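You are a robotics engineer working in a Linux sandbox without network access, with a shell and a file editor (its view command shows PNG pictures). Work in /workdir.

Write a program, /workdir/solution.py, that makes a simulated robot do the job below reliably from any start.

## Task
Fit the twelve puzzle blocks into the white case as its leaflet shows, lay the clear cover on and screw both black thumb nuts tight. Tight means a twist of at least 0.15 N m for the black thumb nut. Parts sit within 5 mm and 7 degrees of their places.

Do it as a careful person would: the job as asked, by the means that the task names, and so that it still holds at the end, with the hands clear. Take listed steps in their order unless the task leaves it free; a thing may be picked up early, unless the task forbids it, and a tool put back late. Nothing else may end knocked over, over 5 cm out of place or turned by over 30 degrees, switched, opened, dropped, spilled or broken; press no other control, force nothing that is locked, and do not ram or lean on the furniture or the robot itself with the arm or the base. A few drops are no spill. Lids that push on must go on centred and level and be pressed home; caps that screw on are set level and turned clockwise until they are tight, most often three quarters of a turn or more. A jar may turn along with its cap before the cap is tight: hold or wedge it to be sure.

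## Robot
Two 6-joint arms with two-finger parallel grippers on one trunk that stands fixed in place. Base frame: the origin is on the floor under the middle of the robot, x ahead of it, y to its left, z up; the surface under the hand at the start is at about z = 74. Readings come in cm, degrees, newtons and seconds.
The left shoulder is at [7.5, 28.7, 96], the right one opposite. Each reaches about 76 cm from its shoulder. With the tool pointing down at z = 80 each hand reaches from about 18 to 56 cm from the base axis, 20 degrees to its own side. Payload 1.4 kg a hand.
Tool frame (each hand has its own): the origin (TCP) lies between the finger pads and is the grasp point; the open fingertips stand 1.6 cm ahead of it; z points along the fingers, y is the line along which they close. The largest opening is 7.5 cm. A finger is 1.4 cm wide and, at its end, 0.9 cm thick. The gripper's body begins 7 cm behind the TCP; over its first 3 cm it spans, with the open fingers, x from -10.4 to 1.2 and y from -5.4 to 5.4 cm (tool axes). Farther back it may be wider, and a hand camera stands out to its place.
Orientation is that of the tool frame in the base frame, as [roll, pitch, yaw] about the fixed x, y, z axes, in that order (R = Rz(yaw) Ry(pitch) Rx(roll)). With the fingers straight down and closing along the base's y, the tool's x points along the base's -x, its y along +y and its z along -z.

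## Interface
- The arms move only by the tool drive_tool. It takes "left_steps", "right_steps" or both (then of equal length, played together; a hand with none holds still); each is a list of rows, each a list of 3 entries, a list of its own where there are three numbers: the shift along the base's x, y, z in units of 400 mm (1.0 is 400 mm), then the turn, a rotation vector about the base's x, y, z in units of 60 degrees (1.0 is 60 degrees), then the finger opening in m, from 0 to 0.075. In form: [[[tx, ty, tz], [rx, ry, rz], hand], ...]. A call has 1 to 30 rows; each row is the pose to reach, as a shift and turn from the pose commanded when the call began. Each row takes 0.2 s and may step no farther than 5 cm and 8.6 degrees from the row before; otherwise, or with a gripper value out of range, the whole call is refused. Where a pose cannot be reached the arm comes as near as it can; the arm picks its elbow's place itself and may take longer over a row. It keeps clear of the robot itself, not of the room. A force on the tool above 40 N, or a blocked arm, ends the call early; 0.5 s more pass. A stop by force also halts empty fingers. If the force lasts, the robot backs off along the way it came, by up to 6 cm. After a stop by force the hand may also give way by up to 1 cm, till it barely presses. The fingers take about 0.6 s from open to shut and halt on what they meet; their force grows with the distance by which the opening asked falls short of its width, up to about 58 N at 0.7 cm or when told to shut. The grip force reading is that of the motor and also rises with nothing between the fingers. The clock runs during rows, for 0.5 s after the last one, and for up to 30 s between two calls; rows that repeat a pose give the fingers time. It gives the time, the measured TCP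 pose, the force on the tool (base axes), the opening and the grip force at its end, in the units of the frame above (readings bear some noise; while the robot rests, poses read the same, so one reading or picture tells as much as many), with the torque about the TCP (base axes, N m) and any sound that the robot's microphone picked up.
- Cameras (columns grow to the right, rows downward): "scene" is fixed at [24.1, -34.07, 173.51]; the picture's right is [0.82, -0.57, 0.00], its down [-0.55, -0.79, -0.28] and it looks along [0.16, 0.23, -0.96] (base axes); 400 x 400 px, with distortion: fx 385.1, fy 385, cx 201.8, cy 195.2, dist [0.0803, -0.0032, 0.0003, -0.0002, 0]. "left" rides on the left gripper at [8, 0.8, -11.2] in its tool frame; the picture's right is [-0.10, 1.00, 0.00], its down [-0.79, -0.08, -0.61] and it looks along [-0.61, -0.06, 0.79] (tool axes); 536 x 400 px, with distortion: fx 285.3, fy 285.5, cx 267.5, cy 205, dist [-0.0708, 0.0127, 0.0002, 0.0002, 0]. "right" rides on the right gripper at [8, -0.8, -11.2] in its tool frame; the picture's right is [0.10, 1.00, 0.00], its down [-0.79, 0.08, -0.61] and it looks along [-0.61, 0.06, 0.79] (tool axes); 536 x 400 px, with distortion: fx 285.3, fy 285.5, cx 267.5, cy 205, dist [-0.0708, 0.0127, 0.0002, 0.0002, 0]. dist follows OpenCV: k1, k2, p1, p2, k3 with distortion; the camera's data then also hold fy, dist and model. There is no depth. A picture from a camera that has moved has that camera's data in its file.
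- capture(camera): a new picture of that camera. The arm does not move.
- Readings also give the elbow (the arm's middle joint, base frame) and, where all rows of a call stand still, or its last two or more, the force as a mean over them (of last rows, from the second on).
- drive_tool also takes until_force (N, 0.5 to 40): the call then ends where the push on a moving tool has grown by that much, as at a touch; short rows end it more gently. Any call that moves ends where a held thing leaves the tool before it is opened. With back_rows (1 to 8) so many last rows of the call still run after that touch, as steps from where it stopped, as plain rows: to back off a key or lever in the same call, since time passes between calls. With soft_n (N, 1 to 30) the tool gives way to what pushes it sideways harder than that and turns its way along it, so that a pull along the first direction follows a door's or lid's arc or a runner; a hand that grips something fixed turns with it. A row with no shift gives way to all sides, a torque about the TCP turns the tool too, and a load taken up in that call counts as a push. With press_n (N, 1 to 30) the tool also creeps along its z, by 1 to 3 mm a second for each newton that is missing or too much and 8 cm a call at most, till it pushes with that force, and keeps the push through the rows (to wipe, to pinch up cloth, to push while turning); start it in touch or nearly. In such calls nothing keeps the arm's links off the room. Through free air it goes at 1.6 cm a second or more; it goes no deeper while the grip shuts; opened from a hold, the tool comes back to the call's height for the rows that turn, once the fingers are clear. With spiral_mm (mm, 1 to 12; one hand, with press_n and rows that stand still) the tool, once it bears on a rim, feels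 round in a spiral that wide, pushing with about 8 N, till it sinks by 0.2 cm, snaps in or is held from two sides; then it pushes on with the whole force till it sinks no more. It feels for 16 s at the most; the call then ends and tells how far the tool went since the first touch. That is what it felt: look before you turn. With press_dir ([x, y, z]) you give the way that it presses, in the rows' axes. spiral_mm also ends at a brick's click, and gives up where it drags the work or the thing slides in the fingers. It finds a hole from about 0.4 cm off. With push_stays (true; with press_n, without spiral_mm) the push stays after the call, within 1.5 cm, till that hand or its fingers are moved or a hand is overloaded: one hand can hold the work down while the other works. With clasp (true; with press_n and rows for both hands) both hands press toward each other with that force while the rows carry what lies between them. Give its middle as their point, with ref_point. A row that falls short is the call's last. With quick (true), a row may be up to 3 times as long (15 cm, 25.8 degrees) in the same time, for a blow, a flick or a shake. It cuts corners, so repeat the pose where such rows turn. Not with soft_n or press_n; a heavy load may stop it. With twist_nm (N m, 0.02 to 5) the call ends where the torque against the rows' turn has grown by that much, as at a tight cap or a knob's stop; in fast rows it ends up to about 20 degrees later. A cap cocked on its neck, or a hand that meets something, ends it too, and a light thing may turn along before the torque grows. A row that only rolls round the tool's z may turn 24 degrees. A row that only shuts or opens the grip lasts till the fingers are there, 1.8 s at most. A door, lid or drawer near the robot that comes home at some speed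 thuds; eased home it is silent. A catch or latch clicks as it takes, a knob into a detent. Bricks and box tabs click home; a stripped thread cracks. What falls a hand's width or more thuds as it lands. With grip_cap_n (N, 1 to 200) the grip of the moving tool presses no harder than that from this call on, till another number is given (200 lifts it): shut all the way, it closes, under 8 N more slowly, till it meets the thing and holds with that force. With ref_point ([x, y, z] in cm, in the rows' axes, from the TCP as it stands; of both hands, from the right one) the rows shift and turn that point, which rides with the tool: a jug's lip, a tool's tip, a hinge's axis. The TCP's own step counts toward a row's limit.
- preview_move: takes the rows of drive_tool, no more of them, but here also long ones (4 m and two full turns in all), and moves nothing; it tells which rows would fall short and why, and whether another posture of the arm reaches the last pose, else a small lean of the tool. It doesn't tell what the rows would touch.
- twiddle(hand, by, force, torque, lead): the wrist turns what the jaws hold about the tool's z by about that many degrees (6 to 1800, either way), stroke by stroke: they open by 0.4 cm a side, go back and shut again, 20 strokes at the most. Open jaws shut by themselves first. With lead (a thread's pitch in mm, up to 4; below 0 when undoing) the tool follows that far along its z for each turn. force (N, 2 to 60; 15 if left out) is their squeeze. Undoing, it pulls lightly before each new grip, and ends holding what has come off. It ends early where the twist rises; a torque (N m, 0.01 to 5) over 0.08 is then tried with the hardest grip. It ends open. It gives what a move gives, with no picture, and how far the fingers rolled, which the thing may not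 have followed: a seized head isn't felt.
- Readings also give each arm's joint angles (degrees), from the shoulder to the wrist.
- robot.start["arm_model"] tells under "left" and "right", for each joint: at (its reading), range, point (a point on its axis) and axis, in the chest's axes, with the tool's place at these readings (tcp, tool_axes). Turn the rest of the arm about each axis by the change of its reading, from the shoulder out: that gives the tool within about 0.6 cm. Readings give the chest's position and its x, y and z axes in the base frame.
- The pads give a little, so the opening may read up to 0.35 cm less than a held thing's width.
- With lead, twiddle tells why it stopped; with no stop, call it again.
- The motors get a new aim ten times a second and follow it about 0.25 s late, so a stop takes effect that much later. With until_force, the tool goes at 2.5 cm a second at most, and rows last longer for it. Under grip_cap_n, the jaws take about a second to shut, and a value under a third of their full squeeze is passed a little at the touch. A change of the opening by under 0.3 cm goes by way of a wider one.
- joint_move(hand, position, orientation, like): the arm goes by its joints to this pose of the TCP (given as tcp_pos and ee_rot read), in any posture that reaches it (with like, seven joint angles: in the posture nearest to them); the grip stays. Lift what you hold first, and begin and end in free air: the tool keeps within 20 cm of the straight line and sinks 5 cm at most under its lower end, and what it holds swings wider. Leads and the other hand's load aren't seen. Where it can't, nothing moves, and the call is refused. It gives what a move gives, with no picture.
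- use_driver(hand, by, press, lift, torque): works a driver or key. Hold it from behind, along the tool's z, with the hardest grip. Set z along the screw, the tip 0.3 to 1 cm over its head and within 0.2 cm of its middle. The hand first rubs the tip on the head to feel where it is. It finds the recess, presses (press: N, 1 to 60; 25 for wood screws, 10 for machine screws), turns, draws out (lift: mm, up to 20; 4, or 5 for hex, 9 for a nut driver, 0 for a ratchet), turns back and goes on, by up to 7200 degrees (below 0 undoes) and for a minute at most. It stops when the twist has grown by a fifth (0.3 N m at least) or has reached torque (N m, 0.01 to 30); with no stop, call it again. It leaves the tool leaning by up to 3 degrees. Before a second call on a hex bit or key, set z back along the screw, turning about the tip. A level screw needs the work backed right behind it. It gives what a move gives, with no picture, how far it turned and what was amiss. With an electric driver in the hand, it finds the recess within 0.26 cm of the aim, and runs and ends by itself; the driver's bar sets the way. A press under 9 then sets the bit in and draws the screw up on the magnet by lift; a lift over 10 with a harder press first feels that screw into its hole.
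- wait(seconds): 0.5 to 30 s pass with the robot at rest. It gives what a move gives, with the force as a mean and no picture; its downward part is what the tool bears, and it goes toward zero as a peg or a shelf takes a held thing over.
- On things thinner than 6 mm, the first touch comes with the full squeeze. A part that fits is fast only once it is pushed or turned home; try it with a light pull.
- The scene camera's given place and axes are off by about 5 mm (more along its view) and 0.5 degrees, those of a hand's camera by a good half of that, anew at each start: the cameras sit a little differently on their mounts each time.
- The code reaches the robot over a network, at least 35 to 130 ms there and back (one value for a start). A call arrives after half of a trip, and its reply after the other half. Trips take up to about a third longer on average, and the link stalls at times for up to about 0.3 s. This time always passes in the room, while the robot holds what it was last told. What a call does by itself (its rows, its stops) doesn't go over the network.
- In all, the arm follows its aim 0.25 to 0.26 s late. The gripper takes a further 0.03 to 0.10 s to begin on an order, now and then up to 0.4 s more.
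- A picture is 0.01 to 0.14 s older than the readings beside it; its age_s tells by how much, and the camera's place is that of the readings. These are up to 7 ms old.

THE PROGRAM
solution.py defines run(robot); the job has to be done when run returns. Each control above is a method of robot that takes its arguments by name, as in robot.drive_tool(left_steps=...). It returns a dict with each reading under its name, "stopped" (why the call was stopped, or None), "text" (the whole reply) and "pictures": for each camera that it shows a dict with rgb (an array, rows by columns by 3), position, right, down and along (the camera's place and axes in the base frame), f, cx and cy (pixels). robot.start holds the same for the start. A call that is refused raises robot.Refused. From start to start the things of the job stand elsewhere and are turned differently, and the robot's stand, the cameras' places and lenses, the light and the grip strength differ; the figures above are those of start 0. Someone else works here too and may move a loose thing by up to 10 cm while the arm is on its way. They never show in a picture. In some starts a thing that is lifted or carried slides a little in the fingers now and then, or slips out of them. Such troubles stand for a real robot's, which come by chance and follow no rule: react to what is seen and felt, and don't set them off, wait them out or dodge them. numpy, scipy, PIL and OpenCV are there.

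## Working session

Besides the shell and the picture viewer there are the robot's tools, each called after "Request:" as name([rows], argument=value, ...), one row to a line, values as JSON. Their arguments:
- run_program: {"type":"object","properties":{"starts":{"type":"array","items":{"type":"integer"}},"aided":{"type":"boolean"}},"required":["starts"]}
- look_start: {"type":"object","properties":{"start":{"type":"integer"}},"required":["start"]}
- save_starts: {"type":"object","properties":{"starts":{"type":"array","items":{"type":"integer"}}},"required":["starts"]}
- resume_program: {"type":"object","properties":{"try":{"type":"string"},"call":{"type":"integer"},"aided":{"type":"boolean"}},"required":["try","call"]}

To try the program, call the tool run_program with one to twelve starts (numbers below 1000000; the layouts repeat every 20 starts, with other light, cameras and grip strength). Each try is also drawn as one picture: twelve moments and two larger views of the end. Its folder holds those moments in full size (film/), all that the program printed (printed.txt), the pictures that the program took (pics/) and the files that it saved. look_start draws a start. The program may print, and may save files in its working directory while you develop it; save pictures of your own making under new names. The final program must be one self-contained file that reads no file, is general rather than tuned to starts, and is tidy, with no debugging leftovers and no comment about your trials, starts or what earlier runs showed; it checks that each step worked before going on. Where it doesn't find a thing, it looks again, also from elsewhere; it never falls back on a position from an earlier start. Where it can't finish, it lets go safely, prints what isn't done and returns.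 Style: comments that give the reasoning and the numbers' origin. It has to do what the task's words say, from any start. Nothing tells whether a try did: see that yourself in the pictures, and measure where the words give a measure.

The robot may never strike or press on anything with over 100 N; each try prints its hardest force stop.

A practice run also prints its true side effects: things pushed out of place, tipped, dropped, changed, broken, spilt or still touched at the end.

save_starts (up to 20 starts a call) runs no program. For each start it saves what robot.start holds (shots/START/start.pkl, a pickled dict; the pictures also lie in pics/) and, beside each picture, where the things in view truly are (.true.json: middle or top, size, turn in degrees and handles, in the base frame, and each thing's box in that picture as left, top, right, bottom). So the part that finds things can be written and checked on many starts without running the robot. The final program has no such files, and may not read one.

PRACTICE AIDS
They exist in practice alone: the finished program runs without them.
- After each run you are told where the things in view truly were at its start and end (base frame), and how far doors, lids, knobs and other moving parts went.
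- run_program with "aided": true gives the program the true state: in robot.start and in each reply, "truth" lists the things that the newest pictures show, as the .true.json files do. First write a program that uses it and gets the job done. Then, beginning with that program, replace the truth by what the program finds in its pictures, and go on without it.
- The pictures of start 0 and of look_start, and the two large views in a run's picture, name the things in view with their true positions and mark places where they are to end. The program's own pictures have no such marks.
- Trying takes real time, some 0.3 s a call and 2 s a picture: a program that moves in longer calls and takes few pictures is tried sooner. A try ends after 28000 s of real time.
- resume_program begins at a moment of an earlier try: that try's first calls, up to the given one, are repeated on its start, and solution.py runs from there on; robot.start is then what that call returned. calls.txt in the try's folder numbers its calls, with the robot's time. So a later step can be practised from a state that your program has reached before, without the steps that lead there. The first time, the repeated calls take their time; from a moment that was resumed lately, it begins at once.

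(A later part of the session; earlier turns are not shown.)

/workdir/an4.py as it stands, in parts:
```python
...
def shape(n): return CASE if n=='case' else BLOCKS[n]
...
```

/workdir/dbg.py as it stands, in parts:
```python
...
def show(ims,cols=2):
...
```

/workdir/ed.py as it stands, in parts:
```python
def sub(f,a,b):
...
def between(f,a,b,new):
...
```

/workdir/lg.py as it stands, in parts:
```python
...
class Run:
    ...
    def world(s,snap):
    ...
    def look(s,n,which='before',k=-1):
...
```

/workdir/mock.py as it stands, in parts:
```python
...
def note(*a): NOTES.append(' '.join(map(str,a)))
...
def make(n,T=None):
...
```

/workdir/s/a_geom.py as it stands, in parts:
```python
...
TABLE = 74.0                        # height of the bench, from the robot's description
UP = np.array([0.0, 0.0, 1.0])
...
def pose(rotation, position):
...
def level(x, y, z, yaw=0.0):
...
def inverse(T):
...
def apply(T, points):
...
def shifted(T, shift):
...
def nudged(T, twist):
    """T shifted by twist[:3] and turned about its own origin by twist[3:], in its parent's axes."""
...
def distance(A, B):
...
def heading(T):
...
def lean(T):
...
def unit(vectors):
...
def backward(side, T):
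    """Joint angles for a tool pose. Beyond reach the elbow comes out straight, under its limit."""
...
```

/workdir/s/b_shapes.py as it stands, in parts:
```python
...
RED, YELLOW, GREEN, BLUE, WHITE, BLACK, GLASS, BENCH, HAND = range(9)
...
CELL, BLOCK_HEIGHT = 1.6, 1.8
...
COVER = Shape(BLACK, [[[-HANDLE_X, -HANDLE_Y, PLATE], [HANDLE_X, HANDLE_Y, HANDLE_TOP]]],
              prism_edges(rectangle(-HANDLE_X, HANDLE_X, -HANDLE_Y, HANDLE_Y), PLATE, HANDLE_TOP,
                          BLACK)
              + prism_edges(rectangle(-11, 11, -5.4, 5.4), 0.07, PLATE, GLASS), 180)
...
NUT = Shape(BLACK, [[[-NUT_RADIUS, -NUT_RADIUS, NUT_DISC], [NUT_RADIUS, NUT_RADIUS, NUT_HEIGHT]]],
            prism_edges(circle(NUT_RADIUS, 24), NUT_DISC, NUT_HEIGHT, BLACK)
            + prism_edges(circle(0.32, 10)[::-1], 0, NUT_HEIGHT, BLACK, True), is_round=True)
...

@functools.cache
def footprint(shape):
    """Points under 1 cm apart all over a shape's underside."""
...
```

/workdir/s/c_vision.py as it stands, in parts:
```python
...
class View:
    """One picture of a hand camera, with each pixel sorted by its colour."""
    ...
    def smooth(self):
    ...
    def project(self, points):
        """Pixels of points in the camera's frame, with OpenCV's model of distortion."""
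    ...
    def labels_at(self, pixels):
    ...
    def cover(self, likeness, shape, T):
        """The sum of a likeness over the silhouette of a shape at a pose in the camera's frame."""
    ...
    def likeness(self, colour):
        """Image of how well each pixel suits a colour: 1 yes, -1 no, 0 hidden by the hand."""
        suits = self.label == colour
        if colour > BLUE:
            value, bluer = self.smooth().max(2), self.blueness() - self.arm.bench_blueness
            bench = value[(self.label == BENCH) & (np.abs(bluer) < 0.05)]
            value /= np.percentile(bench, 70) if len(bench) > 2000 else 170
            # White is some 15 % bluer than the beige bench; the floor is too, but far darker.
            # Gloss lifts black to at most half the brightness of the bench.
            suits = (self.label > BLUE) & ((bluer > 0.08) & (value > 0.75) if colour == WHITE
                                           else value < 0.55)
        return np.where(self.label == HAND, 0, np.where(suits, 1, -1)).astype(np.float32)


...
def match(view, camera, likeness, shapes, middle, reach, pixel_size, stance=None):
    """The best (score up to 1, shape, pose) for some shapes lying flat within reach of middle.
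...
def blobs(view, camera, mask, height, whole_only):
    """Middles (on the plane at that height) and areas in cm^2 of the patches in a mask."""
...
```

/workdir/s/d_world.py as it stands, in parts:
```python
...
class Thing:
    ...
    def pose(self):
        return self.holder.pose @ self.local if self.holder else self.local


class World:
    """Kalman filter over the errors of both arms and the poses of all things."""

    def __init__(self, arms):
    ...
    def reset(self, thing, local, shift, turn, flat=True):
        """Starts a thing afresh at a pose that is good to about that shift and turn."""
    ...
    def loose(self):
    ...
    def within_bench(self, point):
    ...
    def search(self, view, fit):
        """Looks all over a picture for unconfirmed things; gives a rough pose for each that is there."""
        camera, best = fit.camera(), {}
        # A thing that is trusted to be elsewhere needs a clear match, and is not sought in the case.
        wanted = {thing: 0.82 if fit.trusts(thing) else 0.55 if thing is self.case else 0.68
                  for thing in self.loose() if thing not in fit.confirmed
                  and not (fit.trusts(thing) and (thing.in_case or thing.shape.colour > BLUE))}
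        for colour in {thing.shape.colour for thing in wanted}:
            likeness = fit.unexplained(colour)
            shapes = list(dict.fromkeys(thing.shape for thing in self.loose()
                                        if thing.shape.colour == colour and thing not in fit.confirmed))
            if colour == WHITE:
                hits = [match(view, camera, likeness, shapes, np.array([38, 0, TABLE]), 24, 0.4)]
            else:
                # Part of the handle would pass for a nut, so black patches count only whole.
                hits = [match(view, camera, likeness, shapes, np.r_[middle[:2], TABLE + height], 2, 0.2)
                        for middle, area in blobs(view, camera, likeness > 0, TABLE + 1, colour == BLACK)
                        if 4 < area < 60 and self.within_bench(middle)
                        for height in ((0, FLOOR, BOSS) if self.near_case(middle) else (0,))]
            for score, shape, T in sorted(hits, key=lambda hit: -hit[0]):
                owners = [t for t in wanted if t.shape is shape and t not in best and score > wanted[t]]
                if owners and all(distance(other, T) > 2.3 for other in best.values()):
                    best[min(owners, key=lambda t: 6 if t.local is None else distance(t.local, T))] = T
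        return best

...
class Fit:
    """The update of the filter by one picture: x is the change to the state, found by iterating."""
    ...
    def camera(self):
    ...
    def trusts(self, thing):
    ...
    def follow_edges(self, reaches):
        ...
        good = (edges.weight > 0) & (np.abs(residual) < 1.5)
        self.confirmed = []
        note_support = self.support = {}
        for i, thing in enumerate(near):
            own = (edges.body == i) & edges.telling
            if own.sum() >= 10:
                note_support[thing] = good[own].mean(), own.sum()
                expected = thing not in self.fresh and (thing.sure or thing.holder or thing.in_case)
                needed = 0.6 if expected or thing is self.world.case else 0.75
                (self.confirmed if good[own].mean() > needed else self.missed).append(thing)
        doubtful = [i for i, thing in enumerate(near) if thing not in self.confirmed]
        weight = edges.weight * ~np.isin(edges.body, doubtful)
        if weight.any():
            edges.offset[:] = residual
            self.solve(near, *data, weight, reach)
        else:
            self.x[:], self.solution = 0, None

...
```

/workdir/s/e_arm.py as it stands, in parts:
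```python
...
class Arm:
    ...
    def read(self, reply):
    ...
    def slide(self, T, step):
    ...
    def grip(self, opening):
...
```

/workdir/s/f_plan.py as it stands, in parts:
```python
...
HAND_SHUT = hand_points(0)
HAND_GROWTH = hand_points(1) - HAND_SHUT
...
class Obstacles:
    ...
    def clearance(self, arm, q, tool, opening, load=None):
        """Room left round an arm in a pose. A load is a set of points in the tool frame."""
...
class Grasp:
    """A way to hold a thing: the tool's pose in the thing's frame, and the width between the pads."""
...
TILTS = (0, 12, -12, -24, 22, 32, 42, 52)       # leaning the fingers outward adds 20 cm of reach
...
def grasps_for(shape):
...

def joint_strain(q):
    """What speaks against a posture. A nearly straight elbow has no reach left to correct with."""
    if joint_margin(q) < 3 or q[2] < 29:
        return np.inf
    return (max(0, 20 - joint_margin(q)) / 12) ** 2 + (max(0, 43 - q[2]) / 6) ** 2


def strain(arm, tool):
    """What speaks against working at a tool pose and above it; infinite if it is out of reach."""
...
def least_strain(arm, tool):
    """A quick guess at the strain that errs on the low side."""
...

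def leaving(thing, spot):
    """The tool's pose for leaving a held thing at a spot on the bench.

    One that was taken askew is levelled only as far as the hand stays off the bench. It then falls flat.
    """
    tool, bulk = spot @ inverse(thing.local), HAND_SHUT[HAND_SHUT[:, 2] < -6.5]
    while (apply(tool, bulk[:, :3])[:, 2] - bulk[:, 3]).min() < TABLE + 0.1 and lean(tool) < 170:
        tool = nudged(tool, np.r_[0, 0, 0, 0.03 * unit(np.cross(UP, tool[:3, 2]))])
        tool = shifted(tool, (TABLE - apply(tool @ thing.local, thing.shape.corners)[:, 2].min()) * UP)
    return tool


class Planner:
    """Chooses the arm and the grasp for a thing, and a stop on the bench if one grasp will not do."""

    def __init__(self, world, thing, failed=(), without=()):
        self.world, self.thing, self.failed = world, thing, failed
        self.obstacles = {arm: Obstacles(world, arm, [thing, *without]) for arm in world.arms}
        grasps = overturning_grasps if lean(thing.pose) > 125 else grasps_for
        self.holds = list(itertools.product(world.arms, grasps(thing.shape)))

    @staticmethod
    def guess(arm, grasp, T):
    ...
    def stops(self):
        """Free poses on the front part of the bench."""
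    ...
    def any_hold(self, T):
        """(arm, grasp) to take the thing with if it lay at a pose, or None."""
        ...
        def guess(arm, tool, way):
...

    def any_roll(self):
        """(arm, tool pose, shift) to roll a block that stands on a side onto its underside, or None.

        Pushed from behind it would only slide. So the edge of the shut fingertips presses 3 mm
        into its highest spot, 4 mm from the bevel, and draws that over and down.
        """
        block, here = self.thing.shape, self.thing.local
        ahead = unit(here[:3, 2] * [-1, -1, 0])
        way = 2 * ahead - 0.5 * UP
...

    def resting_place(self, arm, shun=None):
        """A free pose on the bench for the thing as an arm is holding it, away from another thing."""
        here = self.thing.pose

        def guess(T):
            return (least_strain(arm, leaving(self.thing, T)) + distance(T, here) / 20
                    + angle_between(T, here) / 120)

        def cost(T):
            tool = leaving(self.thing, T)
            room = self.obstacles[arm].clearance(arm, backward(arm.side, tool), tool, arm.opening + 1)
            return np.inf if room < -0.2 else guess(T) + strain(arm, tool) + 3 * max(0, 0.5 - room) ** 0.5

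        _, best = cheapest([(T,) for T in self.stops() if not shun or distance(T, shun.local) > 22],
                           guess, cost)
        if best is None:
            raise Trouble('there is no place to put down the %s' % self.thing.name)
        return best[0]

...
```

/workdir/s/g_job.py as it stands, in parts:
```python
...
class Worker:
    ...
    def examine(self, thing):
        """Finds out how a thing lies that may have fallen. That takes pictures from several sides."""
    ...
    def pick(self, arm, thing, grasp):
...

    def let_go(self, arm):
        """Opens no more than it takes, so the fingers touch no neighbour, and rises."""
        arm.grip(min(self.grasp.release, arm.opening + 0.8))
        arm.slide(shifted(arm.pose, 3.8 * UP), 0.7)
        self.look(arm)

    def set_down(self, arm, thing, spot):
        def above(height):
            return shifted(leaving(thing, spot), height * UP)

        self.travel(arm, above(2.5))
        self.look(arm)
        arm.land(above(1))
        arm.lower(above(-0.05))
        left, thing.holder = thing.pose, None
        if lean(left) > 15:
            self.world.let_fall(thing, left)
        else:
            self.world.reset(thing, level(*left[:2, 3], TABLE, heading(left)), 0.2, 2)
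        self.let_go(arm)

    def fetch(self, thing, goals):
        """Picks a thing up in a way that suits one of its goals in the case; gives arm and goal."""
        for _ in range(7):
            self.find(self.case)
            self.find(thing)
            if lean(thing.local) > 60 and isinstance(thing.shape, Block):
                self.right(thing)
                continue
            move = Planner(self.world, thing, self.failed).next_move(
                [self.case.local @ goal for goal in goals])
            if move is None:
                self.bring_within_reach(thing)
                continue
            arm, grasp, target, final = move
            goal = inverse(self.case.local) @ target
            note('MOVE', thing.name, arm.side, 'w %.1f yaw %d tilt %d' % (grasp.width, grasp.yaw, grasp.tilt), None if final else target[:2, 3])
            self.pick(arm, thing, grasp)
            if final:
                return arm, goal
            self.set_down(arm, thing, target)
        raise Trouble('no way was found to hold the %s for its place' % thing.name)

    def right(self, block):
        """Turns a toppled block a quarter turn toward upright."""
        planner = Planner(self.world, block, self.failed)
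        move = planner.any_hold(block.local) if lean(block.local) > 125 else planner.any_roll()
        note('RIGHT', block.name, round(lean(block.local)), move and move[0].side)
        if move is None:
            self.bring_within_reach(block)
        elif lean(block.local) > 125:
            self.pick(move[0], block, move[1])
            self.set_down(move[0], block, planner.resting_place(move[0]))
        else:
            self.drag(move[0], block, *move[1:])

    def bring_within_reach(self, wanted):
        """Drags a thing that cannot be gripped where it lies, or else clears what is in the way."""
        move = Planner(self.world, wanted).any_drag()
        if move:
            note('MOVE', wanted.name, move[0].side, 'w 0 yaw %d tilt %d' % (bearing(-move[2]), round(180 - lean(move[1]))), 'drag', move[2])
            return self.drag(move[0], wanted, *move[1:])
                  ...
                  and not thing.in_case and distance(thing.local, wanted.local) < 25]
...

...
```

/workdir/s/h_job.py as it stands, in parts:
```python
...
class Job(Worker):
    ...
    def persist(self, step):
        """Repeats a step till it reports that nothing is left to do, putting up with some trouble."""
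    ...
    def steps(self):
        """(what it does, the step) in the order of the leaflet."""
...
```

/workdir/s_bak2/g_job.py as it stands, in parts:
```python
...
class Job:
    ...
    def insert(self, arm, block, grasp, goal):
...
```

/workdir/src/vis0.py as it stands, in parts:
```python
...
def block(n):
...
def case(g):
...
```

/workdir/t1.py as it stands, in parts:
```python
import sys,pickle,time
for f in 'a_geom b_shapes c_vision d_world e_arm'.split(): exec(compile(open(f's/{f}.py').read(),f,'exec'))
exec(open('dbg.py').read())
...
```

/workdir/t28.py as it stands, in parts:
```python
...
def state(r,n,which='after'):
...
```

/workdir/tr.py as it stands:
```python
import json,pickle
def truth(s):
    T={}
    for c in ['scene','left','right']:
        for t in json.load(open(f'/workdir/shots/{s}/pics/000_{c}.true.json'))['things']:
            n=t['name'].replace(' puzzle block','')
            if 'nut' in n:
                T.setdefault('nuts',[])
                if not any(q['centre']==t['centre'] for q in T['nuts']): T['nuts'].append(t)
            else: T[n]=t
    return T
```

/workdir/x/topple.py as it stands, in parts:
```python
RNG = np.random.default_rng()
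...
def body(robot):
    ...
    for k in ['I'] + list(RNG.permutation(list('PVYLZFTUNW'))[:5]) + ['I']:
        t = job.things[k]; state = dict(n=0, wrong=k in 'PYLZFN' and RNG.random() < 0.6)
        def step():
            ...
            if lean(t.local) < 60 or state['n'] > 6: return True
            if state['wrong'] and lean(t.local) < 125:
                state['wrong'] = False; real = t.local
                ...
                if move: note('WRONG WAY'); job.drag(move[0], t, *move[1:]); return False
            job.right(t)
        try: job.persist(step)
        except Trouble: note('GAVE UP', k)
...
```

```bash
cd /workdir; export OMP_NUM_THREADS=1; cat > t30.py <<'EOF'
from lg import *
ims=[]
for name,P,ns in (('024_55',(32.1,4.3),None),('024_56',(70.6,30.8),None)):
    r=Run(name)
    for n in range(3,41):
        try: w,v,e=r.look(n,'after')
        except IndexError: continue
        f=Fit(w,v);cam=f.camera();p=apply(inverse(cam),np.array([*P,75.2]));u=v.project(p)
        if p[2]>0 and (u>0).all() and (u<v.size).all():
            lk=v.likeness(BLACK)
            bl=[(m[:2].round(1),round(a,1)) for m,a in blobs(v,cam,lk>0,TABLE+1,True) if np.linalg.norm(m[:2]-P)<3]
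            hits=[round(match(v,cam,lk,[NUT],np.r_[m[:2],TABLE],2,.2)[0],2) for m,a in blobs(v,cam,lk>0,TABLE+1,False) if np.linalg.norm(m[:2]-P)<3]
            print(name,n,u.round(),round(p[2]),v.labels_at(u[None,None]),bl,hits, w.within_bench(np.array([*P,74])), w.bench[:2,3] if w.bench is not None else None)
            im=np.pad(v.rgb,((60,60),(60,60),(0,0)));x,y=(u+60).astype(int);c=cv2.resize(im[y-45:y+45,x-45:x+45],None,fx=2,fy=2)[::-1,::-1].copy();cv2.putText(c,str(n),(4,16),0,.55,(255,0,0),2);ims.append(c)
show(ims,7)
EOF
python3 t30.py
```

```text
024_55 3 [148. 166.] 38 [[5]] [] [] True None
024_55 4 [270. 133.] 35 [[5]] [] [] True None
024_55 5 [325.  47.] 27 [[7]] [] [] True None
024_55 7 [225. 171.] 37 [[5]] [] [0.87] True None
024_55 9 [449. 165.] 38 [[5]] [] [] True None
024_55 10 [322. 158.] 37 [[5]] [] [] True None
024_55 13 [309. 214.] 43 [[5]] [] [] True None
024_55 27 [442.  44.] 19 [[5]] [] [0.77] True [64.14  6.36]
024_55 28 [197.  35.] 19 [[5]] [] [] True [64.14  6.36]
024_55 38 [32. 45.] 19 [[5]] [] [0.75] True [64.14  6.36]
024_55 39 [439.  93.] 21 [[5]] [] [] True [64.14  6.36]
024_55 40 [179.  58.] 20 [[5]] [] [] True [64.14  6.36]
024_56 3 [335. 301.] 60 [[8]] [] [] True None
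024_56 4 [482. 271.] 51 [[5]] [] [] True None
024_56 5 [268. 320.] 56 [[8]] [] [] True None
024_56 6 [314. 261.] 48 [[8]] [] [] True None
024_56 8 [459. 194.] 42 [[5]] [] [] True None
024_56 9 [499. 320.] 61 [[5]] [] [] True None
024_56 10 [368. 329.] 64 [[8]] [] [] True None
024_56 13 [141. 298.] 65 [[8]] [] [] True None
024_56 14 [451. 254.] 54 [[5]] [(array([70.6, 30. ]), np.float64(9.8))] [0.51] True None
024_56 15 [243. 120.] 30 [[5]] [] [] True [64.42  5.24]
024_56 16 [454. 230.] 62 [[7]] [] [] True [64.42  5.24]
024_56 17 [309. 213.] 35 [[5]] [] [0.51] True [64.42  5.24]
024_56 18 [479. 282.] 54 [[7]] [] [] True [64.42  5.24]
024_56 19 [444. 170.] 29 [[5]] [] [] True [64.42  5.24]
024_56 20 [424. 269.] 49 [[7]] [] [] True [64.42  5.24]
024_56 21 [467. 187.] 37 [[5]] [] [] True [64.42  5.24]
024_56 22 [350. 296.] 42 [[8]] [] [] True [64.42  5.24]
024_56 23 [410. 357.] 59 [[8]] [] [] True [64.42  5.24]
024_56 24 [489. 249.] 35 [[5]] [] [] True [64.42  5.24]
024_56 25 [331. 349.] 56 [[8]] [] [] True [64.42  5.24]
024_56 26 [486. 281.] 40 [[5]] [] [] True [64.42  5.24]
024_56 27 [248. 122.] 31 [[5]] [] [] True [64.42  5.24]
024_56 28 [525. 213.] 51 [[7]] [] [] True [64.42  5.24]
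024_56 29 [277. 219.] 35 [[8]] [] [] True [64.42  5.24]
024_56 31 [336. 225.] 37 [[5]] [] [0.71] True [64.42  5.24]
024_56 33 [529. 159.] 30 [[5]] [] [] True [64.42  5.24]
024_56 34 [297. 302.] 43 [[8]] [] [] True [64.42  5.24]
024_56 35 [492. 337.] 53 [[5]] [] [] True [64.42  5.24]
024_56 36 [320. 309.] 44 [[8]] [] [] True [64.42  5.24]
024_56 37 [473. 315.] 46 [[5]] [] [] True [64.42  5.24]
```

View /workdir/v/a.png

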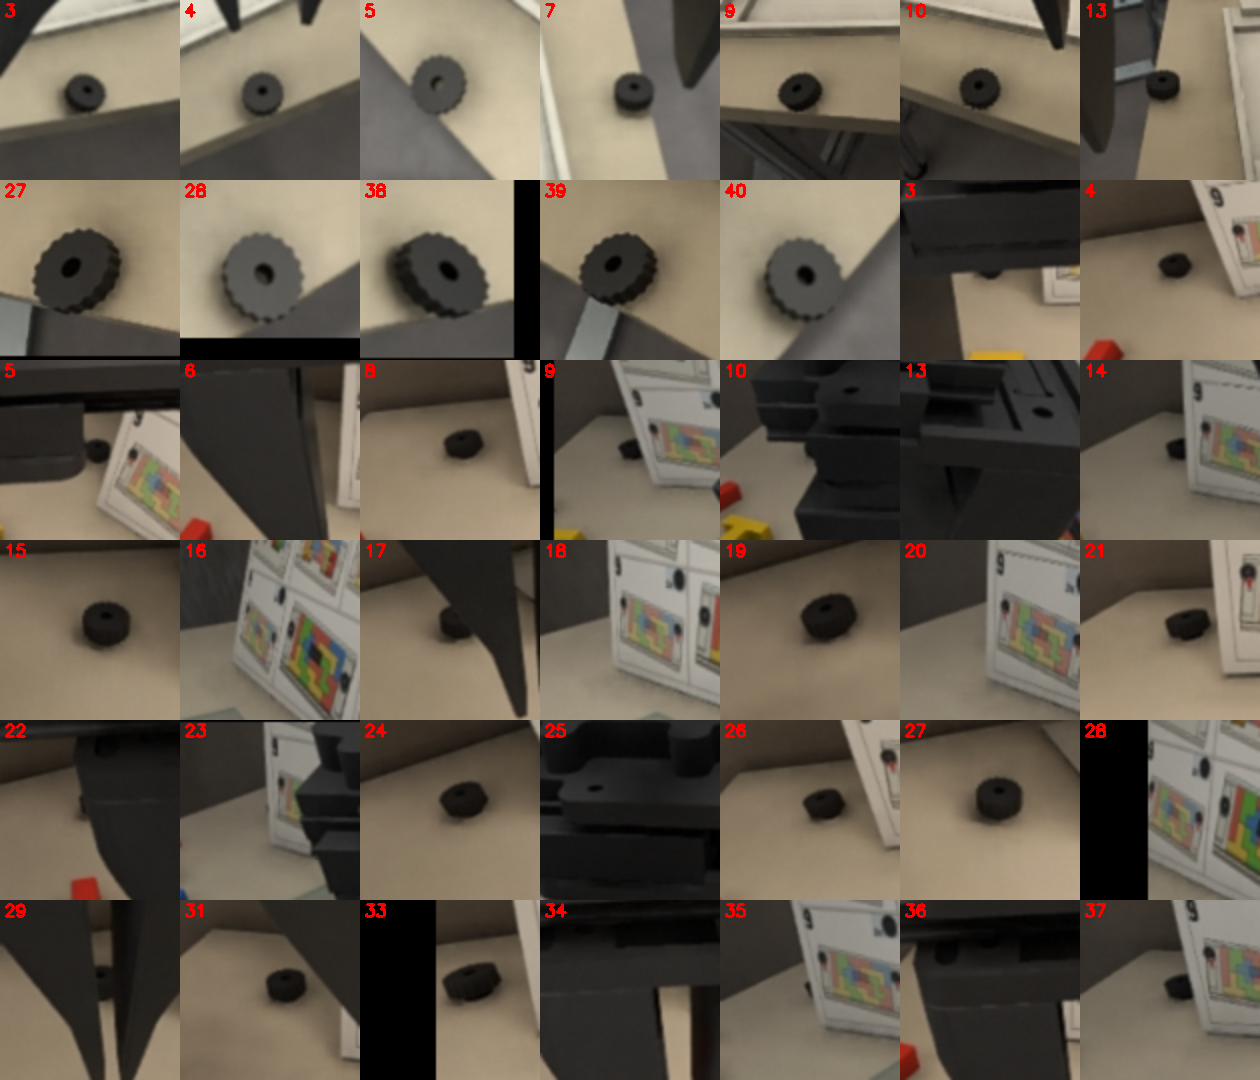

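```bash
cd /workdir; export OMP_NUM_THREADS=1; cat ed.py; cat > t31.py <<'EOF'
from lg import *
old=View.likeness
def mk(K,ratio):
    def new(self, colour):
        l=old(self,colour)
        if colour==BLACK:
            value=self.smooth().max(2)
            around=cv2.morphologyEx(np.where(self.label==HAND,255,value),cv2.MORPH_CLOSE,np.ones((K,K)))
            l[(l>0)&(value>ratio*around)]=-1
        return l
    return new
variants=dict(old=old,a=mk(71,.6),b=mk(71,.5),c=mk(55,.6),d=mk(71,.55))
for name in ('024_55','024_56','023_1','023_2','023_6','023_7'):
    r=Run(name); wl=r.world(r.looks[-1]['after'])
    nuts={'024_55':[(32.1,4.3),(34.6,21.1)],'024_56':[(70.6,30.8),(39.5,34.2)]}.get(name) or [t.local[:2,3] for t in wl.nuts if t.local is not None]
    res={k:np.zeros(5,int) for k in variants}
    for n in range(3,41):
        try: w,v,e=r.look(n,'after')
        except IndexError: continue
        f=Fit(w,v);cam=f.camera()
        for k,fn in variants.items():
            lk=fn(v,BLACK)
            for m,a in blobs(v,cam,lk>0,TABLE+1,True):
                if 4<a<60 and w.within_bench(m):
                    sc,sh,T=match(v,cam,lk,[NUT,COVER],np.r_[m[:2],TABLE],2,.2)
                    if sc>.68:
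                        d=[np.linalg.norm(T[:2,3]-p) for p in nuts]
                        if sh is NUT and min(d)<2.5: res[k][np.argmin(d)]+=1
                        elif sh is COVER and np.linalg.norm(T[:2,3]-wl.cover.local[:2,3])<2.5: res[k][2]+=1
                        else: res[k][3+(sh is COVER)]+=1; print('   false',name,n,k,T[:2,3],round(sc,2),sh is NUT)
    print(name,res)
EOF
python3 t31.py
```

```text
def sub(f,a,b):
    f='/workdir/s/'+f+'.py';s=open(f).read();assert s.count(a)==1,(f,a[:60],s.count(a));open(f,'w').write(s.replace(a,b))
def between(f,a,b,new):
    f='/workdir/s/'+f+'.py';s=open(f).read();assert s.count(a)==1,(f,a,s.count(a));i=s.index(a);j=s.index(b,i+1) if b else len(s);open(f,'w').write(s[:i]+new+s[j:])
   false 024_55 3 a [27.8  34.17] 0.72 True
   false 024_55 3 d [26.5  33.97] 0.7 False
   false 024_55 8 a [81.46 31.7 ] 0.73 False
   false 024_55 8 b [83.46 31.93] 0.79 False
   false 024_55 8 c [78.42 30.55] 0.77 False
   false 024_55 8 d [83.28 32.  ] 0.79 False
   false 024_55 13 c [ 22.63 -14.29] 0.78 False
   false 024_55 17 a [70.92 43.52] 0.71 False
   false 024_55 31 b [71.54 26.15] 0.69 False
024_55 {'old': array([ 0,  8, 15,  0,  0]), 'a': array([ 6,  8, 15,  1,  2]), 'b': array([ 5,  9, 15,  0,  2]), 'c': array([ 5,  8, 15,  0,  2]), 'd': array([ 5,  9, 15,  0,  2])}
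   false 024_56 4 b [84.93 31.53] 0.74 False
   false 024_56 4 c [81.74 30.65] 0.73 False
   false 024_56 5 b [30.65 34.18] 0.72 False
   false 024_56 6 a [46.33 41.78] 0.73 False
   false 024_56 6 c [46.78 41.75] 0.73 False
   false 024_56 6 d [46.64 41.65] 0.69 False
   false 024_56 8 a [80.35 29.03] 0.75 False
   false 024_56 10 b [28.9  10.12] 0.69 False
   false 024_56 13 c [ 22.69 -14.92] 0.73 False
   false 024_56 24 b [79.74 24.88] 0.71 False
   false 024_56 24 d [76.81 24.8 ] 0.72 False
024_56 {'old': array([ 0,  6, 17,  0,  0]), 'a': array([ 5,  6, 17,  0,  2]), 'b': array([ 7,  6, 17,  0,  4]), 'c': array([ 7,  6, 17,  0,  3]), 'd': array([ 7,  6, 17,  0,  2])}
   false 023_1 3 d [22.17 29.39] 0.68 False
   false 023_1 9 a [ 22.68 -45.56] 0.73 True
   false 023_1 9 c [ 22.74 -45.56] 0.7 True
   false 023_1 10 a [36.2  33.39] 0.71 False
   false 023_1 10 b [23.86  4.36] 0.76 False
   false 023_1 10 c [36.41 36.41] 0.7 False
   false 023_1 14 old [48.15  0.66] 0.74 False
   false 023_1 14 b [ 73.76 -32.8 ] 0.73 True
023_1 {'old': array([9, 3, 9, 0, 1]), 'a': array([10,  4,  9,  1,  1]), 'b': array([10,  4,  9,  1,  1]), 'c': array([10,  4,  9,  1,  1]), 'd': array([10,  4,  9,  0,  1])}
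   false 023_2 3 a [33.73 50.49] 0.71 False
   false 023_2 3 b [22.98 37.02] 0.72 True
   false 023_2 3 d [22.27 37.59] 0.68 False
   false 023_2 4 a [23.86  1.43] 0.72 False
   false 023_2 4 b [78.98 32.01] 0.72 False
   false 023_2 8 a [75.13 30.37] 0.77 False
   false 023_2 8 b [75.32 30.31] 0.73 False
   false 023_2 8 d [74.53 30.07] 0.78 False
   false 023_2 9 a [ 22.32 -41.67] 0.74 True
   false 023_2 9 c [ 22.36 -41.63] 0.74 True
   false 023_2 9 d [ 22.33 -41.64] 0.75 True
   false 023_2 10 a [19.28 -6.99] 0.72 False
   false 023_2 10 d [23.74 -3.02] 0.69 False
   false 023_2 12 old [ 42.69 -47.57] 0.71 False
   false 023_2 12 a [ 42.69 -47.57] 0.71 False
   false 023_2 12 b [ 42.69 -50.38] 0.72 False
   false 023_2 12 c [ 42.69 -47.57] 0.71 False
   false 023_2 12 d [ 42.68 -47.5 ] 0.7 False
   false 023_2 13 c [ 18.37 -11.32] 0.7 False
023_2 {'old': array([22,  5, 10,  0,  1]), 'a': array([22,  5, 10,  1,  5]), 'b': array([22,  5, 10,  1,  3]), 'c': array([22,  5, 10,  1,  2]), 'd': array([22,  5, 10,  1,  4])}
   false 023_6 3 a [17.21 16.79] 0.8 False
   false 023_6 3 b [31.92 29.34] 0.72 False
   false 023_6 3 c [17.25 17.04] 0.73 False
   false 023_6 3 d [31.85 29.44] 0.76 False
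   false 023_6 10 a [19.54  2.93] 0.69 False
   false 023_6 13 b [ 19.22 -18.44] 0.7 True
   false 023_6 13 c [14.64 -8.  ] 0.7 False
   false 023_6 14 b [70.76 23.53] 0.74 False
   false 023_6 20 d [69.01 11.16] 0.69 False
   false 023_6 23 b [19.88  5.09] 0.76 False
   false 023_6 23 d [19.65  5.02] 0.73 False
   false 023_6 26 b [19.36  3.81] 0.72 False
   false 023_6 33 c [31.72 30.29] 0.7 False
023_6 {'old': array([23, 19, 13,  0,  0]), 'a': array([23, 26, 13,  0,  2]), 'b': array([23, 26, 13,  1,  4]), 'c': array([23, 26, 13,  0,  3]), 'd': array([23, 26, 13,  0,  3])}
   false 023_7 3 b [23.19 30.15] 0.68 True
   false 023_7 9 d [ 23.31 -45.11] 0.72 True
   false 023_7 10 b [20.41 -7.3 ] 0.68 False
   false 023_7 10 b [36.21 33.98] 0.7 False
   false 023_7 10 c [36.39 34.24] 0.71 False
   false 023_7 10 d [36.31 33.97] 0.73 False
   false 023_7 13 c [ 20.38 -11.63] 0.72 False
   false 023_7 39 d [48.04 32.27] 0.68 True
   false 023_7 40 a [46.99 31.98] 0.79 False
   false 023_7 40 b [47.3 32.6] 0.69 True
   false 023_7 40 d [46.92 31.97] 0.78 False
023_7 {'old': array([10, 15,  9,  0,  0]), 'a': array([11, 15,  9,  0,  1]), 'b': array([11, 15,  9,  2,  2]), 'c': array([11, 15,  9,  0,  2]), 'd': array([11, 15,  9,  2,  2])}
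```

```bash
cd /workdir; export OMP_NUM_THREADS=1; sed -e 's/^variants=.*/variants=dict(a=mk(71,.6),d=mk(71,.55))/' -e 's/res={k:np.zeros(5,int) for k in variants}/res={k:[[] for _ in range(5)] for k in variants}/' -e 's/\]+=1/].append(int(100*sc))/g' -e "s/; print('   false'.*//" -e 's/print(name,res)/[print(name,k,[sorted(x) for x in res[k]]) for k in res]/' t31.py > t32.py; python3 t32.py
```

```text
024_55 a [[78, 79, 81, 83, 85, 89], [81, 85, 85, 85, 86, 87, 88, 88], [86, 86, 87, 87, 88, 88, 88, 88, 88, 88, 88, 89, 89, 91, 91], [72], [70, 72]]
024_55 d [[75, 77, 80, 84, 87], [81, 82, 83, 83, 85, 85, 85, 88, 90], [82, 83, 84, 85, 86, 86, 86, 86, 87, 87, 87, 88, 89, 89, 89], [], [69, 78]]
024_56 a [[83, 90, 90, 90, 90], [86, 88, 89, 90, 92, 92], [83, 84, 85, 86, 86, 87, 88, 88, 89, 89, 89, 89, 89, 89, 89, 89, 89], [], [72, 75]]
024_56 d [[84, 85, 88, 88, 88, 89, 91], [84, 87, 88, 89, 90, 94], [79, 82, 83, 83, 86, 86, 87, 87, 88, 88, 89, 89, 89, 89, 89, 89, 90], [], [69, 71]]
023_1 a [[85, 85, 86, 87, 87, 87, 88, 88, 90, 91], [87, 91, 91, 91], [82, 83, 84, 84, 87, 87, 88, 89, 90], [72], [70]]
023_1 d [[85, 85, 86, 87, 87, 87, 87, 88, 89, 90], [86, 89, 89, 91], [79, 83, 83, 84, 86, 86, 87, 87, 89], [], [68]]
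023_2 a [[84, 85, 86, 87, 87, 87, 87, 87, 88, 88, 88, 89, 89, 89, 89, 89, 90, 90, 90, 90, 90, 92], [84, 86, 89, 89, 91], [80, 81, 82, 82, 83, 85, 87, 87, 88, 89], [74], [70, 70, 72, 72, 77]]
023_2 d [[84, 85, 86, 87, 87, 87, 87, 88, 88, 88, 88, 89, 89, 89, 89, 89, 90, 90, 90, 90, 90, 91], [84, 84, 85, 86, 88], [79, 81, 81, 82, 82, 83, 84, 86, 87, 88], [74], [68, 69, 70, 77]]
023_6 a [[78, 82, 84, 84, 84, 84, 85, 85, 86, 86, 87, 87, 87, 87, 87, 88, 88, 88, 88, 88, 89, 90, 91], [83, 83, 85, 85, 86, 87, 87, 87, 89, 89, 89, 89, 89, 90, 90, 90, 91, 91, 91, 91, 91, 91, 92, 93, 93, 93], [79, 80, 80, 81, 83, 83, 84, 85, 85, 86, 86, 89, 89], [], [69, 80]]
023_6 d [[78, 82, 84, 84, 84, 84, 85, 85, 86, 86, 87, 87, 87, 87, 87, 88, 88, 88, 88, 88, 89, 89, 89], [83, 83, 83, 86, 86, 87, 88, 88, 88, 88, 88, 89, 89, 89, 89, 90, 91, 91, 91, 91, 91, 91, 91, 92, 92, 93], [77, 78, 78, 79, 80, 81, 83, 83, 84, 86, 86, 86, 88], [], [68, 73, 75]]
023_7 a [[84, 85, 86, 86, 87, 87, 87, 87, 89, 89, 91], [81, 83, 84, 84, 85, 85, 85, 85, 86, 86, 87, 88, 88, 89, 89], [82, 83, 85, 86, 87, 87, 88, 88, 91], [], [79]]
023_7 d [[84, 85, 85, 86, 86, 86, 87, 87, 87, 87, 91], [81, 83, 84, 84, 84, 85, 85, 85, 85, 85, 86, 86, 87, 88, 88], [82, 83, 83, 84, 85, 86, 87, 87, 88], [68, 72], [73, 77]]
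```

```bash
cd /workdir; export OMP_NUM_THREADS=1; cat > /tmp/e1.py <<'EOF'
import sys; sys.path.insert(0,'/workdir')
from ed import *
sub('c_vision','''            # Gloss lifts black to at most half the brightness of the bench.
            suits = (self.label > BLUE) & ((bluer > 0.08) & (value > 0.75) if colour == WHITE
                                           else value < 0.55)
''','''            # Gloss lifts black to at most half the brightness of the bench. Deep shade and the
            # floor are that dark too, but wider than the 70 pixels that a nut spans at most.
            around = cv2.morphologyEx(np.where(self.label == HAND, 2, value), cv2.MORPH_CLOSE,
                                      np.ones((71, 71)))
            suits = (self.label > BLUE) & ((bluer > 0.08) & (value > 0.75) if colour == WHITE
                                           else (value < 0.55) & (value < 0.6 * around))
''')
between('d_world','''        # A thing that is trusted to be elsewhere needs''','''        for colour in {thing.shape.colour for thing in wanted}''','''        # A thing that is trusted to be elsewhere needs a clear match, and is not sought in the case.
        # So do the black ones, as dark corners of the room score up to 0.8.
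        wanted = {thing: 0.81 if fit.trusts(thing) or thing.shape.colour == BLACK and not thing.in_case
                  else 0.55 if thing is self.case else 0.68
                  for thing in self.loose() if thing not in fit.confirmed
                  and not (fit.trusts(thing) and (thing.in_case or thing.shape.colour > BLUE))}
''')
sub('d_world','''                needed = 0.6 if expected or thing is self.world.case else 0.75
''','''                needed = 0.6 if expected or thing is self.world.case else 0.75
                # A toppled block turns its shaded faces up and its rounded edges to the camera.
                needed -= 0.2 * (expected and lean(thing.pose) > 45)
''')
between('f_plan','''@functools.cache
def overturning_grasps''','''def joint_strain''','''def righting_grasps(block, T):
    """Grasps by which the hand can swing a toppled block a quarter turn toward upright."""
    if lean(T) > 125:
        # Overturned, it is taken from its underside, with the hand leaning well over.
        grasps = [copy.copy(grasp) for grasp in grasps_for(block) if not -20 < grasp.tilt < 40]
        for grasp in grasps:
            grasp.tool = pose(np.diag([1, 1, -1]), BLOCK_HEIGHT * UP) @ grasp.tool @ np.diag([1, -1, 1, 1])
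        return grasps
    # On a side, it is taken across its thickness, down to the middle of a highest cell.
    along = unit(np.cross(UP, T[2, :3]))
    standing = np.c_[along, -UP, np.cross(UP, along)]
    standing[:, [0, 2]] *= np.sign(standing[:, 2] @ T[2, :3])
    cells = np.c_[block.cells, np.full(5, BLOCK_HEIGHT / 2)]
    heights, grasps = cells @ standing[:, 2], []
    for cell, yaw, tilt in itertools.product(cells[heights > heights.max() - 0.4], (0, 180), TILTS):
        grasps.append(Grasp(block, np.zeros(2), BLOCK_HEIGHT, yaw, tilt, 1.1,
                            0.1 * ((cell - cells.mean(0)) @ along) ** 2))
        grasps[-1].tool = pose(standing, cell - 0.9 * standing[:, 2]) @ grasps[-1].tool
    return grasps


''')
between('f_plan','''def leaving(''','''class Planner''','''def leaving(thing, spot):
    """The tool's pose for leaving a held thing at a spot on the bench.

    One that was taken askew is levelled only as far as the hand stays off the bench. It then falls flat.
    """
    tool, hand = spot @ inverse(thing.local), HAND_SHUT + (thing.holder.opening + 0.8) * HAND_GROWTH
    lowest = np.vstack([apply(thing.local, thing.shape.corners), hand[hand[:, 2] > 0, :3]])
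    while (apply(tool, hand[:, :3])[:, 2] - hand[:, 3]).min() < TABLE + 0.1 and lean(tool) < 170:
        tool = nudged(tool, np.r_[0, 0, 0, 0.03 * unit(np.cross(UP, tool[:3, 2]))])
        tool = shifted(tool, (TABLE + 0.15 - apply(tool, lowest)[:, 2].min()) * UP)
    return tool


def drawn_back(tool):
    return shifted(tool, -2.5 * tool[:3, 2])


''')
sub('f_plan','''        grasps = overturning_grasps if lean(thing.pose) > 125 else grasps_for
        self.holds = list(itertools.product(world.arms, grasps(thing.shape)))
''','''        grasps = righting_grasps(thing.shape, thing.pose) if thing.toppled else grasps_for(thing.shape)
        self.holds = list(itertools.product(world.arms, grasps))
''')
between('f_plan','''    def any_roll(self)''','''    def resting_place''','')
sub('f_plan','''            room = self.obstacles[arm].clearance(arm, backward(arm.side, tool), tool, arm.opening + 1)
            return np.inf if room < -0.2 else guess(T) + strain(arm, tool) + 3 * max(0, 0.5 - room) ** 0.5
''','''            room = min(self.obstacles[arm].clearance(arm, backward(arm.side, at), at, arm.opening + 0.8)
                       for at in (tool, drawn_back(tool)))
            return np.inf if room < -0.1 else (guess(T) + strain(arm, tool) + 3 * max(0, 0.5 - room) ** 0.5
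                                               + least_strain(arm, drawn_back(tool)))
''')
sub('d_world','''        return self.holder.pose @ self.local if self.holder else self.local
''','''        return self.holder.pose @ self.local if self.holder else self.local

    @property
    def toppled(self):
        return isinstance(self.shape, Block) and lean(self.pose) > 60
''')
sub('d_world','''(expected and lean(thing.pose) > 45)''','''(expected and thing.toppled)''')
between('g_job','''    def let_go(self, arm)''','''    def set_down''','''    def let_go(self, arm, askew=False):
        """Opens no more than it takes, so the fingers touch no neighbour, and rises."""
        arm.grip(min(self.grasp.release, arm.opening + 0.8))
        if askew:       # the thing rests on a finger, which would tip it back up
            arm.slide(drawn_back(arm.pose), 0.4)
        arm.slide(shifted(arm.pose, 3.8 * UP), 0.7)
        self.look(arm)

''')
sub('g_job','''            self.world.reset(thing, level(*left[:2, 3], TABLE, heading(left)), 0.2, 2)
        self.let_go(arm)
''','''            self.world.reset(thing, level(*left[:2, 3], TABLE, heading(left)), 0.2, 2)
        self.let_go(arm, thing.fallen)
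''')
sub('g_job','''            if lean(thing.local) > 60 and isinstance(thing.shape, Block):''','''            if thing.toppled:''')
between('g_job','''        move = planner.any_hold(block.local) if lean''','''    def bring_within_reach''','''        hold = planner.any_hold(block.local)
        note('RIGHT', block.name, round(lean(block.local)), hold and (hold[0].side, hold[1].tilt))
        if hold is None:
            return self.bring_within_reach(block)
        arm, grasp = hold
        self.pick(arm, block, grasp)
        return self.set_down(arm, block, planner.resting_place(arm))

''')
EOF
python3 /tmp/e1.py && python3 - <<'EOF'
import re
s=open('/workdir/x/topple.py').read()
i=s.index("            if state['wrong'] and lean");j=s.index("            job.right(t)")
s=s[:i]+s[j:]
s=s.replace("state = dict(n=0, wrong=k in 'PYLZFN' and RNG.random() < 0.6)","state = dict(n=0)")
open('/workdir/x/topple.py','w').write(s)
EOF
cat mock.py | head -70; cat t28.py t29.py
```

```text
"""Kinematic stand-in for the robot and the vision: only to check the logic."""
import sys,pickle,glob,time,traceback,io,contextlib
for f in sorted(glob.glob('/workdir/s/?_*.py')): exec(compile(open(f).read(),f,'exec'))
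from tr import truth
from scipy.spatial.transform import Rotation
np.set_printoptions(precision=2,suppress=True,linewidth=200)
NAMES=dict(straight='I',squat='P',branched='Y',corner='V',elbow='L',cross='X',forked='F',zigzag='Z',arch='U',hammer='T',stair='W',stepped='N')
NOTES=[]
def note(*a): NOTES.append(' '.join(map(str,a)))
def dump(): pass
BENCH_AT=pickle.load(open('bench.pkl','rb'))
class Mock:
    class Refused(Exception): pass
    def __init__(s,n):
        s.start=pickle.load(open(f'shots/{n}/start.pkl','rb'));s.o={k:v for k,v in s.start.items() if k!='pictures'};s.cmd={};s.q={};s.t=0;s.pics=0;s.n=n;s.job=None
        for side in 'left','right':
            r,p,y=s.o[side+'_ee_rot'];s.cmd[side]=pose(rz(y)@ry(p)@rx(r),s.o[side+'_tcp_pos']);s.q[side]=backward(side,s.cmd[side])
    def capture(s,camera): s.pics+=1;return dict(pictures=s.start['pictures'])
    def drive_tool(s,**k):
        side='left' if 'left_steps' in k else 'right';T0=last=s.cmd[side];rows=k[side+'_steps'];assert len(rows)<=30;stopped=None
        if 'twist_nm' in k and any(n.in_case and n.local[2,3]<76.95 and np.linalg.norm((n.local-T0)[:2,3])<3 for n in s.job.world.nuts): rows=rows[:1];stopped='torque grew'
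        for a,b,g in rows:
            T=nudged(T0,np.r_[np.array(a)*40,np.radians(np.array(b)*60)]);assert distance(T,last)<=5 and angle_between(T,last)<=8.6 and 0<=g<=.075;last=T
            q=backward(side,T)
            if joint_margin(q)<-1: note('LIMIT',q)
        s.cmd[side]=T;T=shifted(T,.33*UP);s.t+=.55+.2*len(rows)
        if g==0 and s.job and any(n.in_case and distance(n.local,T)<4 for n in s.job.world.nuts):
            T[2,3]=max(T[2,3],max(n.local[2,3] for n in s.job.world.nuts if distance(n.local,T)<4)+2.25)
        s.o[side+'_ee_rot']=Rotation.from_matrix(T[:3,:3]).as_euler('xyz',degrees=True);s.o[side+'_tcp_pos']=T[:3,3]
        s.o[side+'_grip_width']=g*100 if g>0 or not s.job or not s.job.grasp else s.job.grasp.width-.15;return dict(s.o,stopped=stopped,text='')
def make(n,T=None):
    r=Mock(n);job=r.job=Job(r);w=job.world;T=T or truth(n)
    f=lambda t,y=None:level(*t['centre'][:2],74,t['yaw'] if y is None else -90+wrap(t['yaw']+90,180))
    for m,k in NAMES.items(): w.things[k].local=f(T[m])
    w.case.local=f(T['puzzle case'],1);w.cover.local=f(T['window cover'],1)
    for m,t in zip(('first nut','second nut'),T['nuts']): w.things[m].local=f(t)
    for t in w.things.values(): t.sure=True
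    x,y,yb=BENCH_AT[n];w.leaflet,w.bench=level(x,y,74),level(x,yb,74)
    for a in job.arms: a.slide(parking(a,w.bench),3)
    def look(arm):
        r.pics+=1
        for t in w.things.values(): t.sure=True
    job.look=look
    return r,job
def play(r,job):
    for name,step,tries in job.steps():
        try:
            with contextlib.redirect_stdout(io.StringIO()): job.persist(step,min(tries,6))
        except Trouble as e:
            note('FAIL',name.replace(' ','_'))
            if job.load: job.load.local=job.load.pose;job.load.holder=None
            if name.startswith('fit'): b=job.things[name[-1]];b.local=job.case.local@b.shape.home;b.in_case=True
            elif 'cover' in name: b=job.world.cover;b.local=job.case.local@level(0,0,BOSS);b.in_case=True
def summary():
    o=[]
    for l in NOTES:
        if l.startswith('MOVE'): w=l.replace(' nut','').split();o.append(w[1][:2]+':'+w[2][0]+w[8]+{'None':'','aside':'A','drag':'D'}.get(w[9],'s'))
        elif l.startswith(('TROUBLE','FAIL','LIMIT','POKE')): o.append('['+l.replace('TROUBLE ','').replace('there is ','')+']')
        elif l.startswith('TURN'): w=l.split();o.append('turn:%s%d/%s'%(w[1][0],float(w[2])-float(w[3]),w[4]))
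    return ' '.join(x for i,x in enumerate(o) if x not in o[max(0,i-1):i])
if __name__=='__main__':
  for n in map(int,sys.argv[1:]):
    r,job=make(n);t0=time.time();NOTES.clear();play(r,job)
    print(n,'cpu %.0f sim %.0f pics %d'%(time.time()-t0,r.t,r.pics),summary(),flush=True)
from lg import *
def state(r,n,which='after'):
    e=[e for e in r.looks if e['n']==n][-1];w=r.world(e[which]);a=w.arms[e['side']=='right'];return w,a,e
if __name__=='__main__':
  r=Run('022_57')
  for n,t in ((26,'I'),(27,'I'),(39,'P'),(40,'P'),(43,'P'),(44,'P'),(46,'P'),(47,'P'),(50,'P'),(51,'P'),(71,'V'),(72,'V'),(75,'V'),(76,'V')):
    w,a,e=state(r,n);C=inverse(w.case.local);T=C@a.pose;B=C@w.things[t].pose
    # lowest pose before this picture
    calls=[c for c in r.calls if c['pic']==n-1 and c['name']=='drive_tool']
    tips=[]
    for c in calls:
        a.read(c['o']);tips.append(apply(C@a.pose,np.array([0,0,TIP])))
    print(n,t,'back toward %.0f tilt %.0f'%(bearing(T[:3,0]*-1),180-lean(T)),'off',(10*gap(BLOCKS[t].home,B)[:2]).round(1),'tips',np.round([p for p in tips if p[2]<1.9],2).tolist())
import re,sys,glob
for d in sys.argv[1:]:
    out=d
    for l in open('runs/%s_start%s/notes.txt'%tuple(d.split('_'))):
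        m=re.match(r' *[\d.]+ #(\d+) p(\d+) (.*)',l)
        if not m: continue
        t=m[3]
        if t.startswith('TOSSED'): out+='\n'+t[7:]+':'
        elif t.startswith('fallen'):
            a=t.split();out+=' p%s[%s %.2f]'%(m[2],re.search(r'lean (\d+)',t)[1],float(a[-2])/max(1,float(a[-1])))
        elif t.startswith('STATE'):
            z=re.search(r"'tilt': (\d+)",t);out+=' (%s)'%(z[1] if z else '?')
        elif t.startswith(('RIGHT','WRONG','GAVE')): out+=' '+t.split()[0][0]+('!' if 'None' in t else '')
        elif t.startswith('TROUBLE'): out+=' <p%s %s>'%(m[2],t[-14:])
    print(out)
```

```bash
cd /workdir; export OMP_NUM_THREADS=1; python3 - <<'EOF'
from ed import *
sub('f_plan','''    along = unit(np.cross(UP, T[2, :3]))
    standing = np.c_[along, -UP, np.cross(UP, along)]
    standing[:, [0, 2]] *= np.sign(standing[:, 2] @ T[2, :3])
''','''    along = unit(np.cross(T[2, :3], UP))
    standing = np.c_[along, -UP, np.cross(UP, along)]
''')
s=open('mock.py').read()
s=s.replace('for name,step,tries in job.steps()','for name,step in job.steps()').replace('job.persist(step,min(tries,6))','job.persist(step)')
s=s.replace("    job.look=look\n","    job.look=look\n    def examine(t): t.fallen=False;t.sure=True;t.flat=True\n    job.examine=examine\n")
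open('mock.py','w').write(s)
EOF
cat > t33.py <<'EOF'
from mock import *
rng=np.random.default_rng(1)
for n in (0,1,6):
  for k in 'IPVYXLZFTUNW':
    r,job=make(n);w=job.world;t=w.things[k];st=t.shape.stances[1:]
    S=st[rng.integers(len(st))];stops=Planner(w,t).stops();t.local=stops[rng.integers(len(stops))]@S
    t0=time.time();p=Planner(w,t);h=p.any_hold(t.local)
    if not h: print(n,k,'no hold',round(lean(t.local)),t.local[:2,3]);continue
    arm,g=h;l0=lean(t.local);job.pick(arm,t,g)
    try: spot=p.resting_place(arm)
    except Trouble as e: print(n,k,e);continue
    tool=leaving(t,spot);L=tool@t.local
    print(n,k,'lean %.0f tilt %d -> %.0f'%(l0,g.tilt,lean(L)),'gap %.2f'%(apply(L,t.shape.corners)[:,2].min()-TABLE),'moved %.0f'%distance(L,t.pose),'%.0fs'%(time.time()-t0),flush=True)
EOF
python3 t33.py
```

```text
0 I lean 90 tilt 0 -> 28 gap 1.01 moved 9 3s
0 P lean 90 tilt 12 -> 26 gap 0.15 moved 8 4s
0 V there is no place to put down the V
0 Y no hold 90 [ 59.3  -30.28]
0 X there is no place to put down the X
0 L lean 180 tilt -24 -> 105 gap 0.15 moved 5 7s
0 Z lean 90 tilt 12 -> 24 gap 0.15 moved 6 4s
0 F lean 90 tilt 0 -> 24 gap 0.15 moved 6 4s
0 T there is no place to put down the T
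0 U lean 90 tilt 0 -> 24 gap 0.15 moved 5 3s
0 N lean 180 tilt 42 -> 93 gap 0.15 moved 15 6s
0 W lean 90 tilt 0 -> 24 gap 0.15 moved 7 3s
1 I lean 90 tilt 0 -> 28 gap 1.01 moved 8 2s
1 P lean 90 tilt 12 -> 26 gap 0.15 moved 10 3s
1 V there is no place to put down the V
1 Y lean 90 tilt 0 -> 24 gap 0.15 moved 36 3s
1 X lean 90 tilt 0 -> 24 gap 0.15 moved 5 2s
1 L lean 90 tilt 0 -> 22 gap 0.15 moved 47 2s
1 Z lean 180 tilt -24 -> 100 gap 0.15 moved 2 4s
1 F lean 90 tilt 0 -> 24 gap 0.15 moved 6 3s
1 T there is no place to put down the T
1 U lean 90 tilt 0 -> 24 gap 0.15 moved 12 3s
1 N lean 90 tilt 0 -> 28 gap 0.24 moved 5 3s
1 W there is no place to put down the W
6 I lean 90 tilt 12 -> 28 gap 0.58 moved 8 4s
6 P lean 90 tilt 0 -> 24 gap 0.15 moved 41 3s
6 V there is no place to put down the V
6 Y lean 180 tilt -24 -> 95 gap 0.15 moved 7 5s
6 X lean 90 tilt 0 -> 24 gap 0.15 moved 18 2s
6 L lean 90 tilt 0 -> 22 gap 0.15 moved 6 2s
6 Z lean 90 tilt 0 -> 28 gap 0.24 moved 8 3s
6 F there is no place to put down the F
6 T lean 90 tilt 0 -> 24 gap 0.15 moved 44 4s
6 U there is no place to put down the U
6 N lean 90 tilt 0 -> 28 gap 0.24 moved 8 4s
6 W there is no place to put down the W
```

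```bash
cd /workdir; export OMP_NUM_THREADS=1; cat > t34.py <<'EOF'
from mock import *
rng=np.random.default_rng(1)
n=0
for k in 'VXT':
    r,job=make(n);w=job.world;t=w.things[k];st=t.shape.stances[1:]
    S=st[0];stops=Planner(w,t).stops();t.local=stops[len(stops)//2]@S
    p=Planner(w,t);arm,g=p.any_hold(t.local);job.pick(arm,t,g)
    res=[]
    for T in stops[::7]:
        tool=leaving(t,T);res.append((p.obstacles[arm].clearance(arm,backward(arm.side,tool),tool,arm.opening+.8),p.obstacles[arm].clearance(arm,backward(arm.side,tool),drawn_back(tool),arm.opening+.8),strain(arm,tool),lean(tool@t.local),tool[2,3]))
    res=np.array(res);print(k,g.tilt,res[np.argsort(-res[:,0])[:3]],np.sort(res[:,2])[:4])
EOF
python3 t34.py
```

```text
V 0 [[ 0.28  0.5    inf 25.78 76.8 ]
 [ 0.28  1.31   inf 25.78 76.8 ]
 [ 0.28  1.19   inf 25.78 76.8 ]] [0. 0. 0. 0.]
X 0 [[ 0.28  0.89   inf 25.78 76.8 ]
 [ 0.21  1.37  0.   25.78 76.8 ]
 [-0.21 -0.4    inf 25.78 76.8 ]] [0. 0. 0. 0.]
T 0 [[ 0.17  1.19  0.   24.06 76.94]
 [ 0.17  1.19  0.78 24.06 76.94]
 [ 0.17  0.61   inf 24.06 76.94]] [0. 0. 0. 0.]
```

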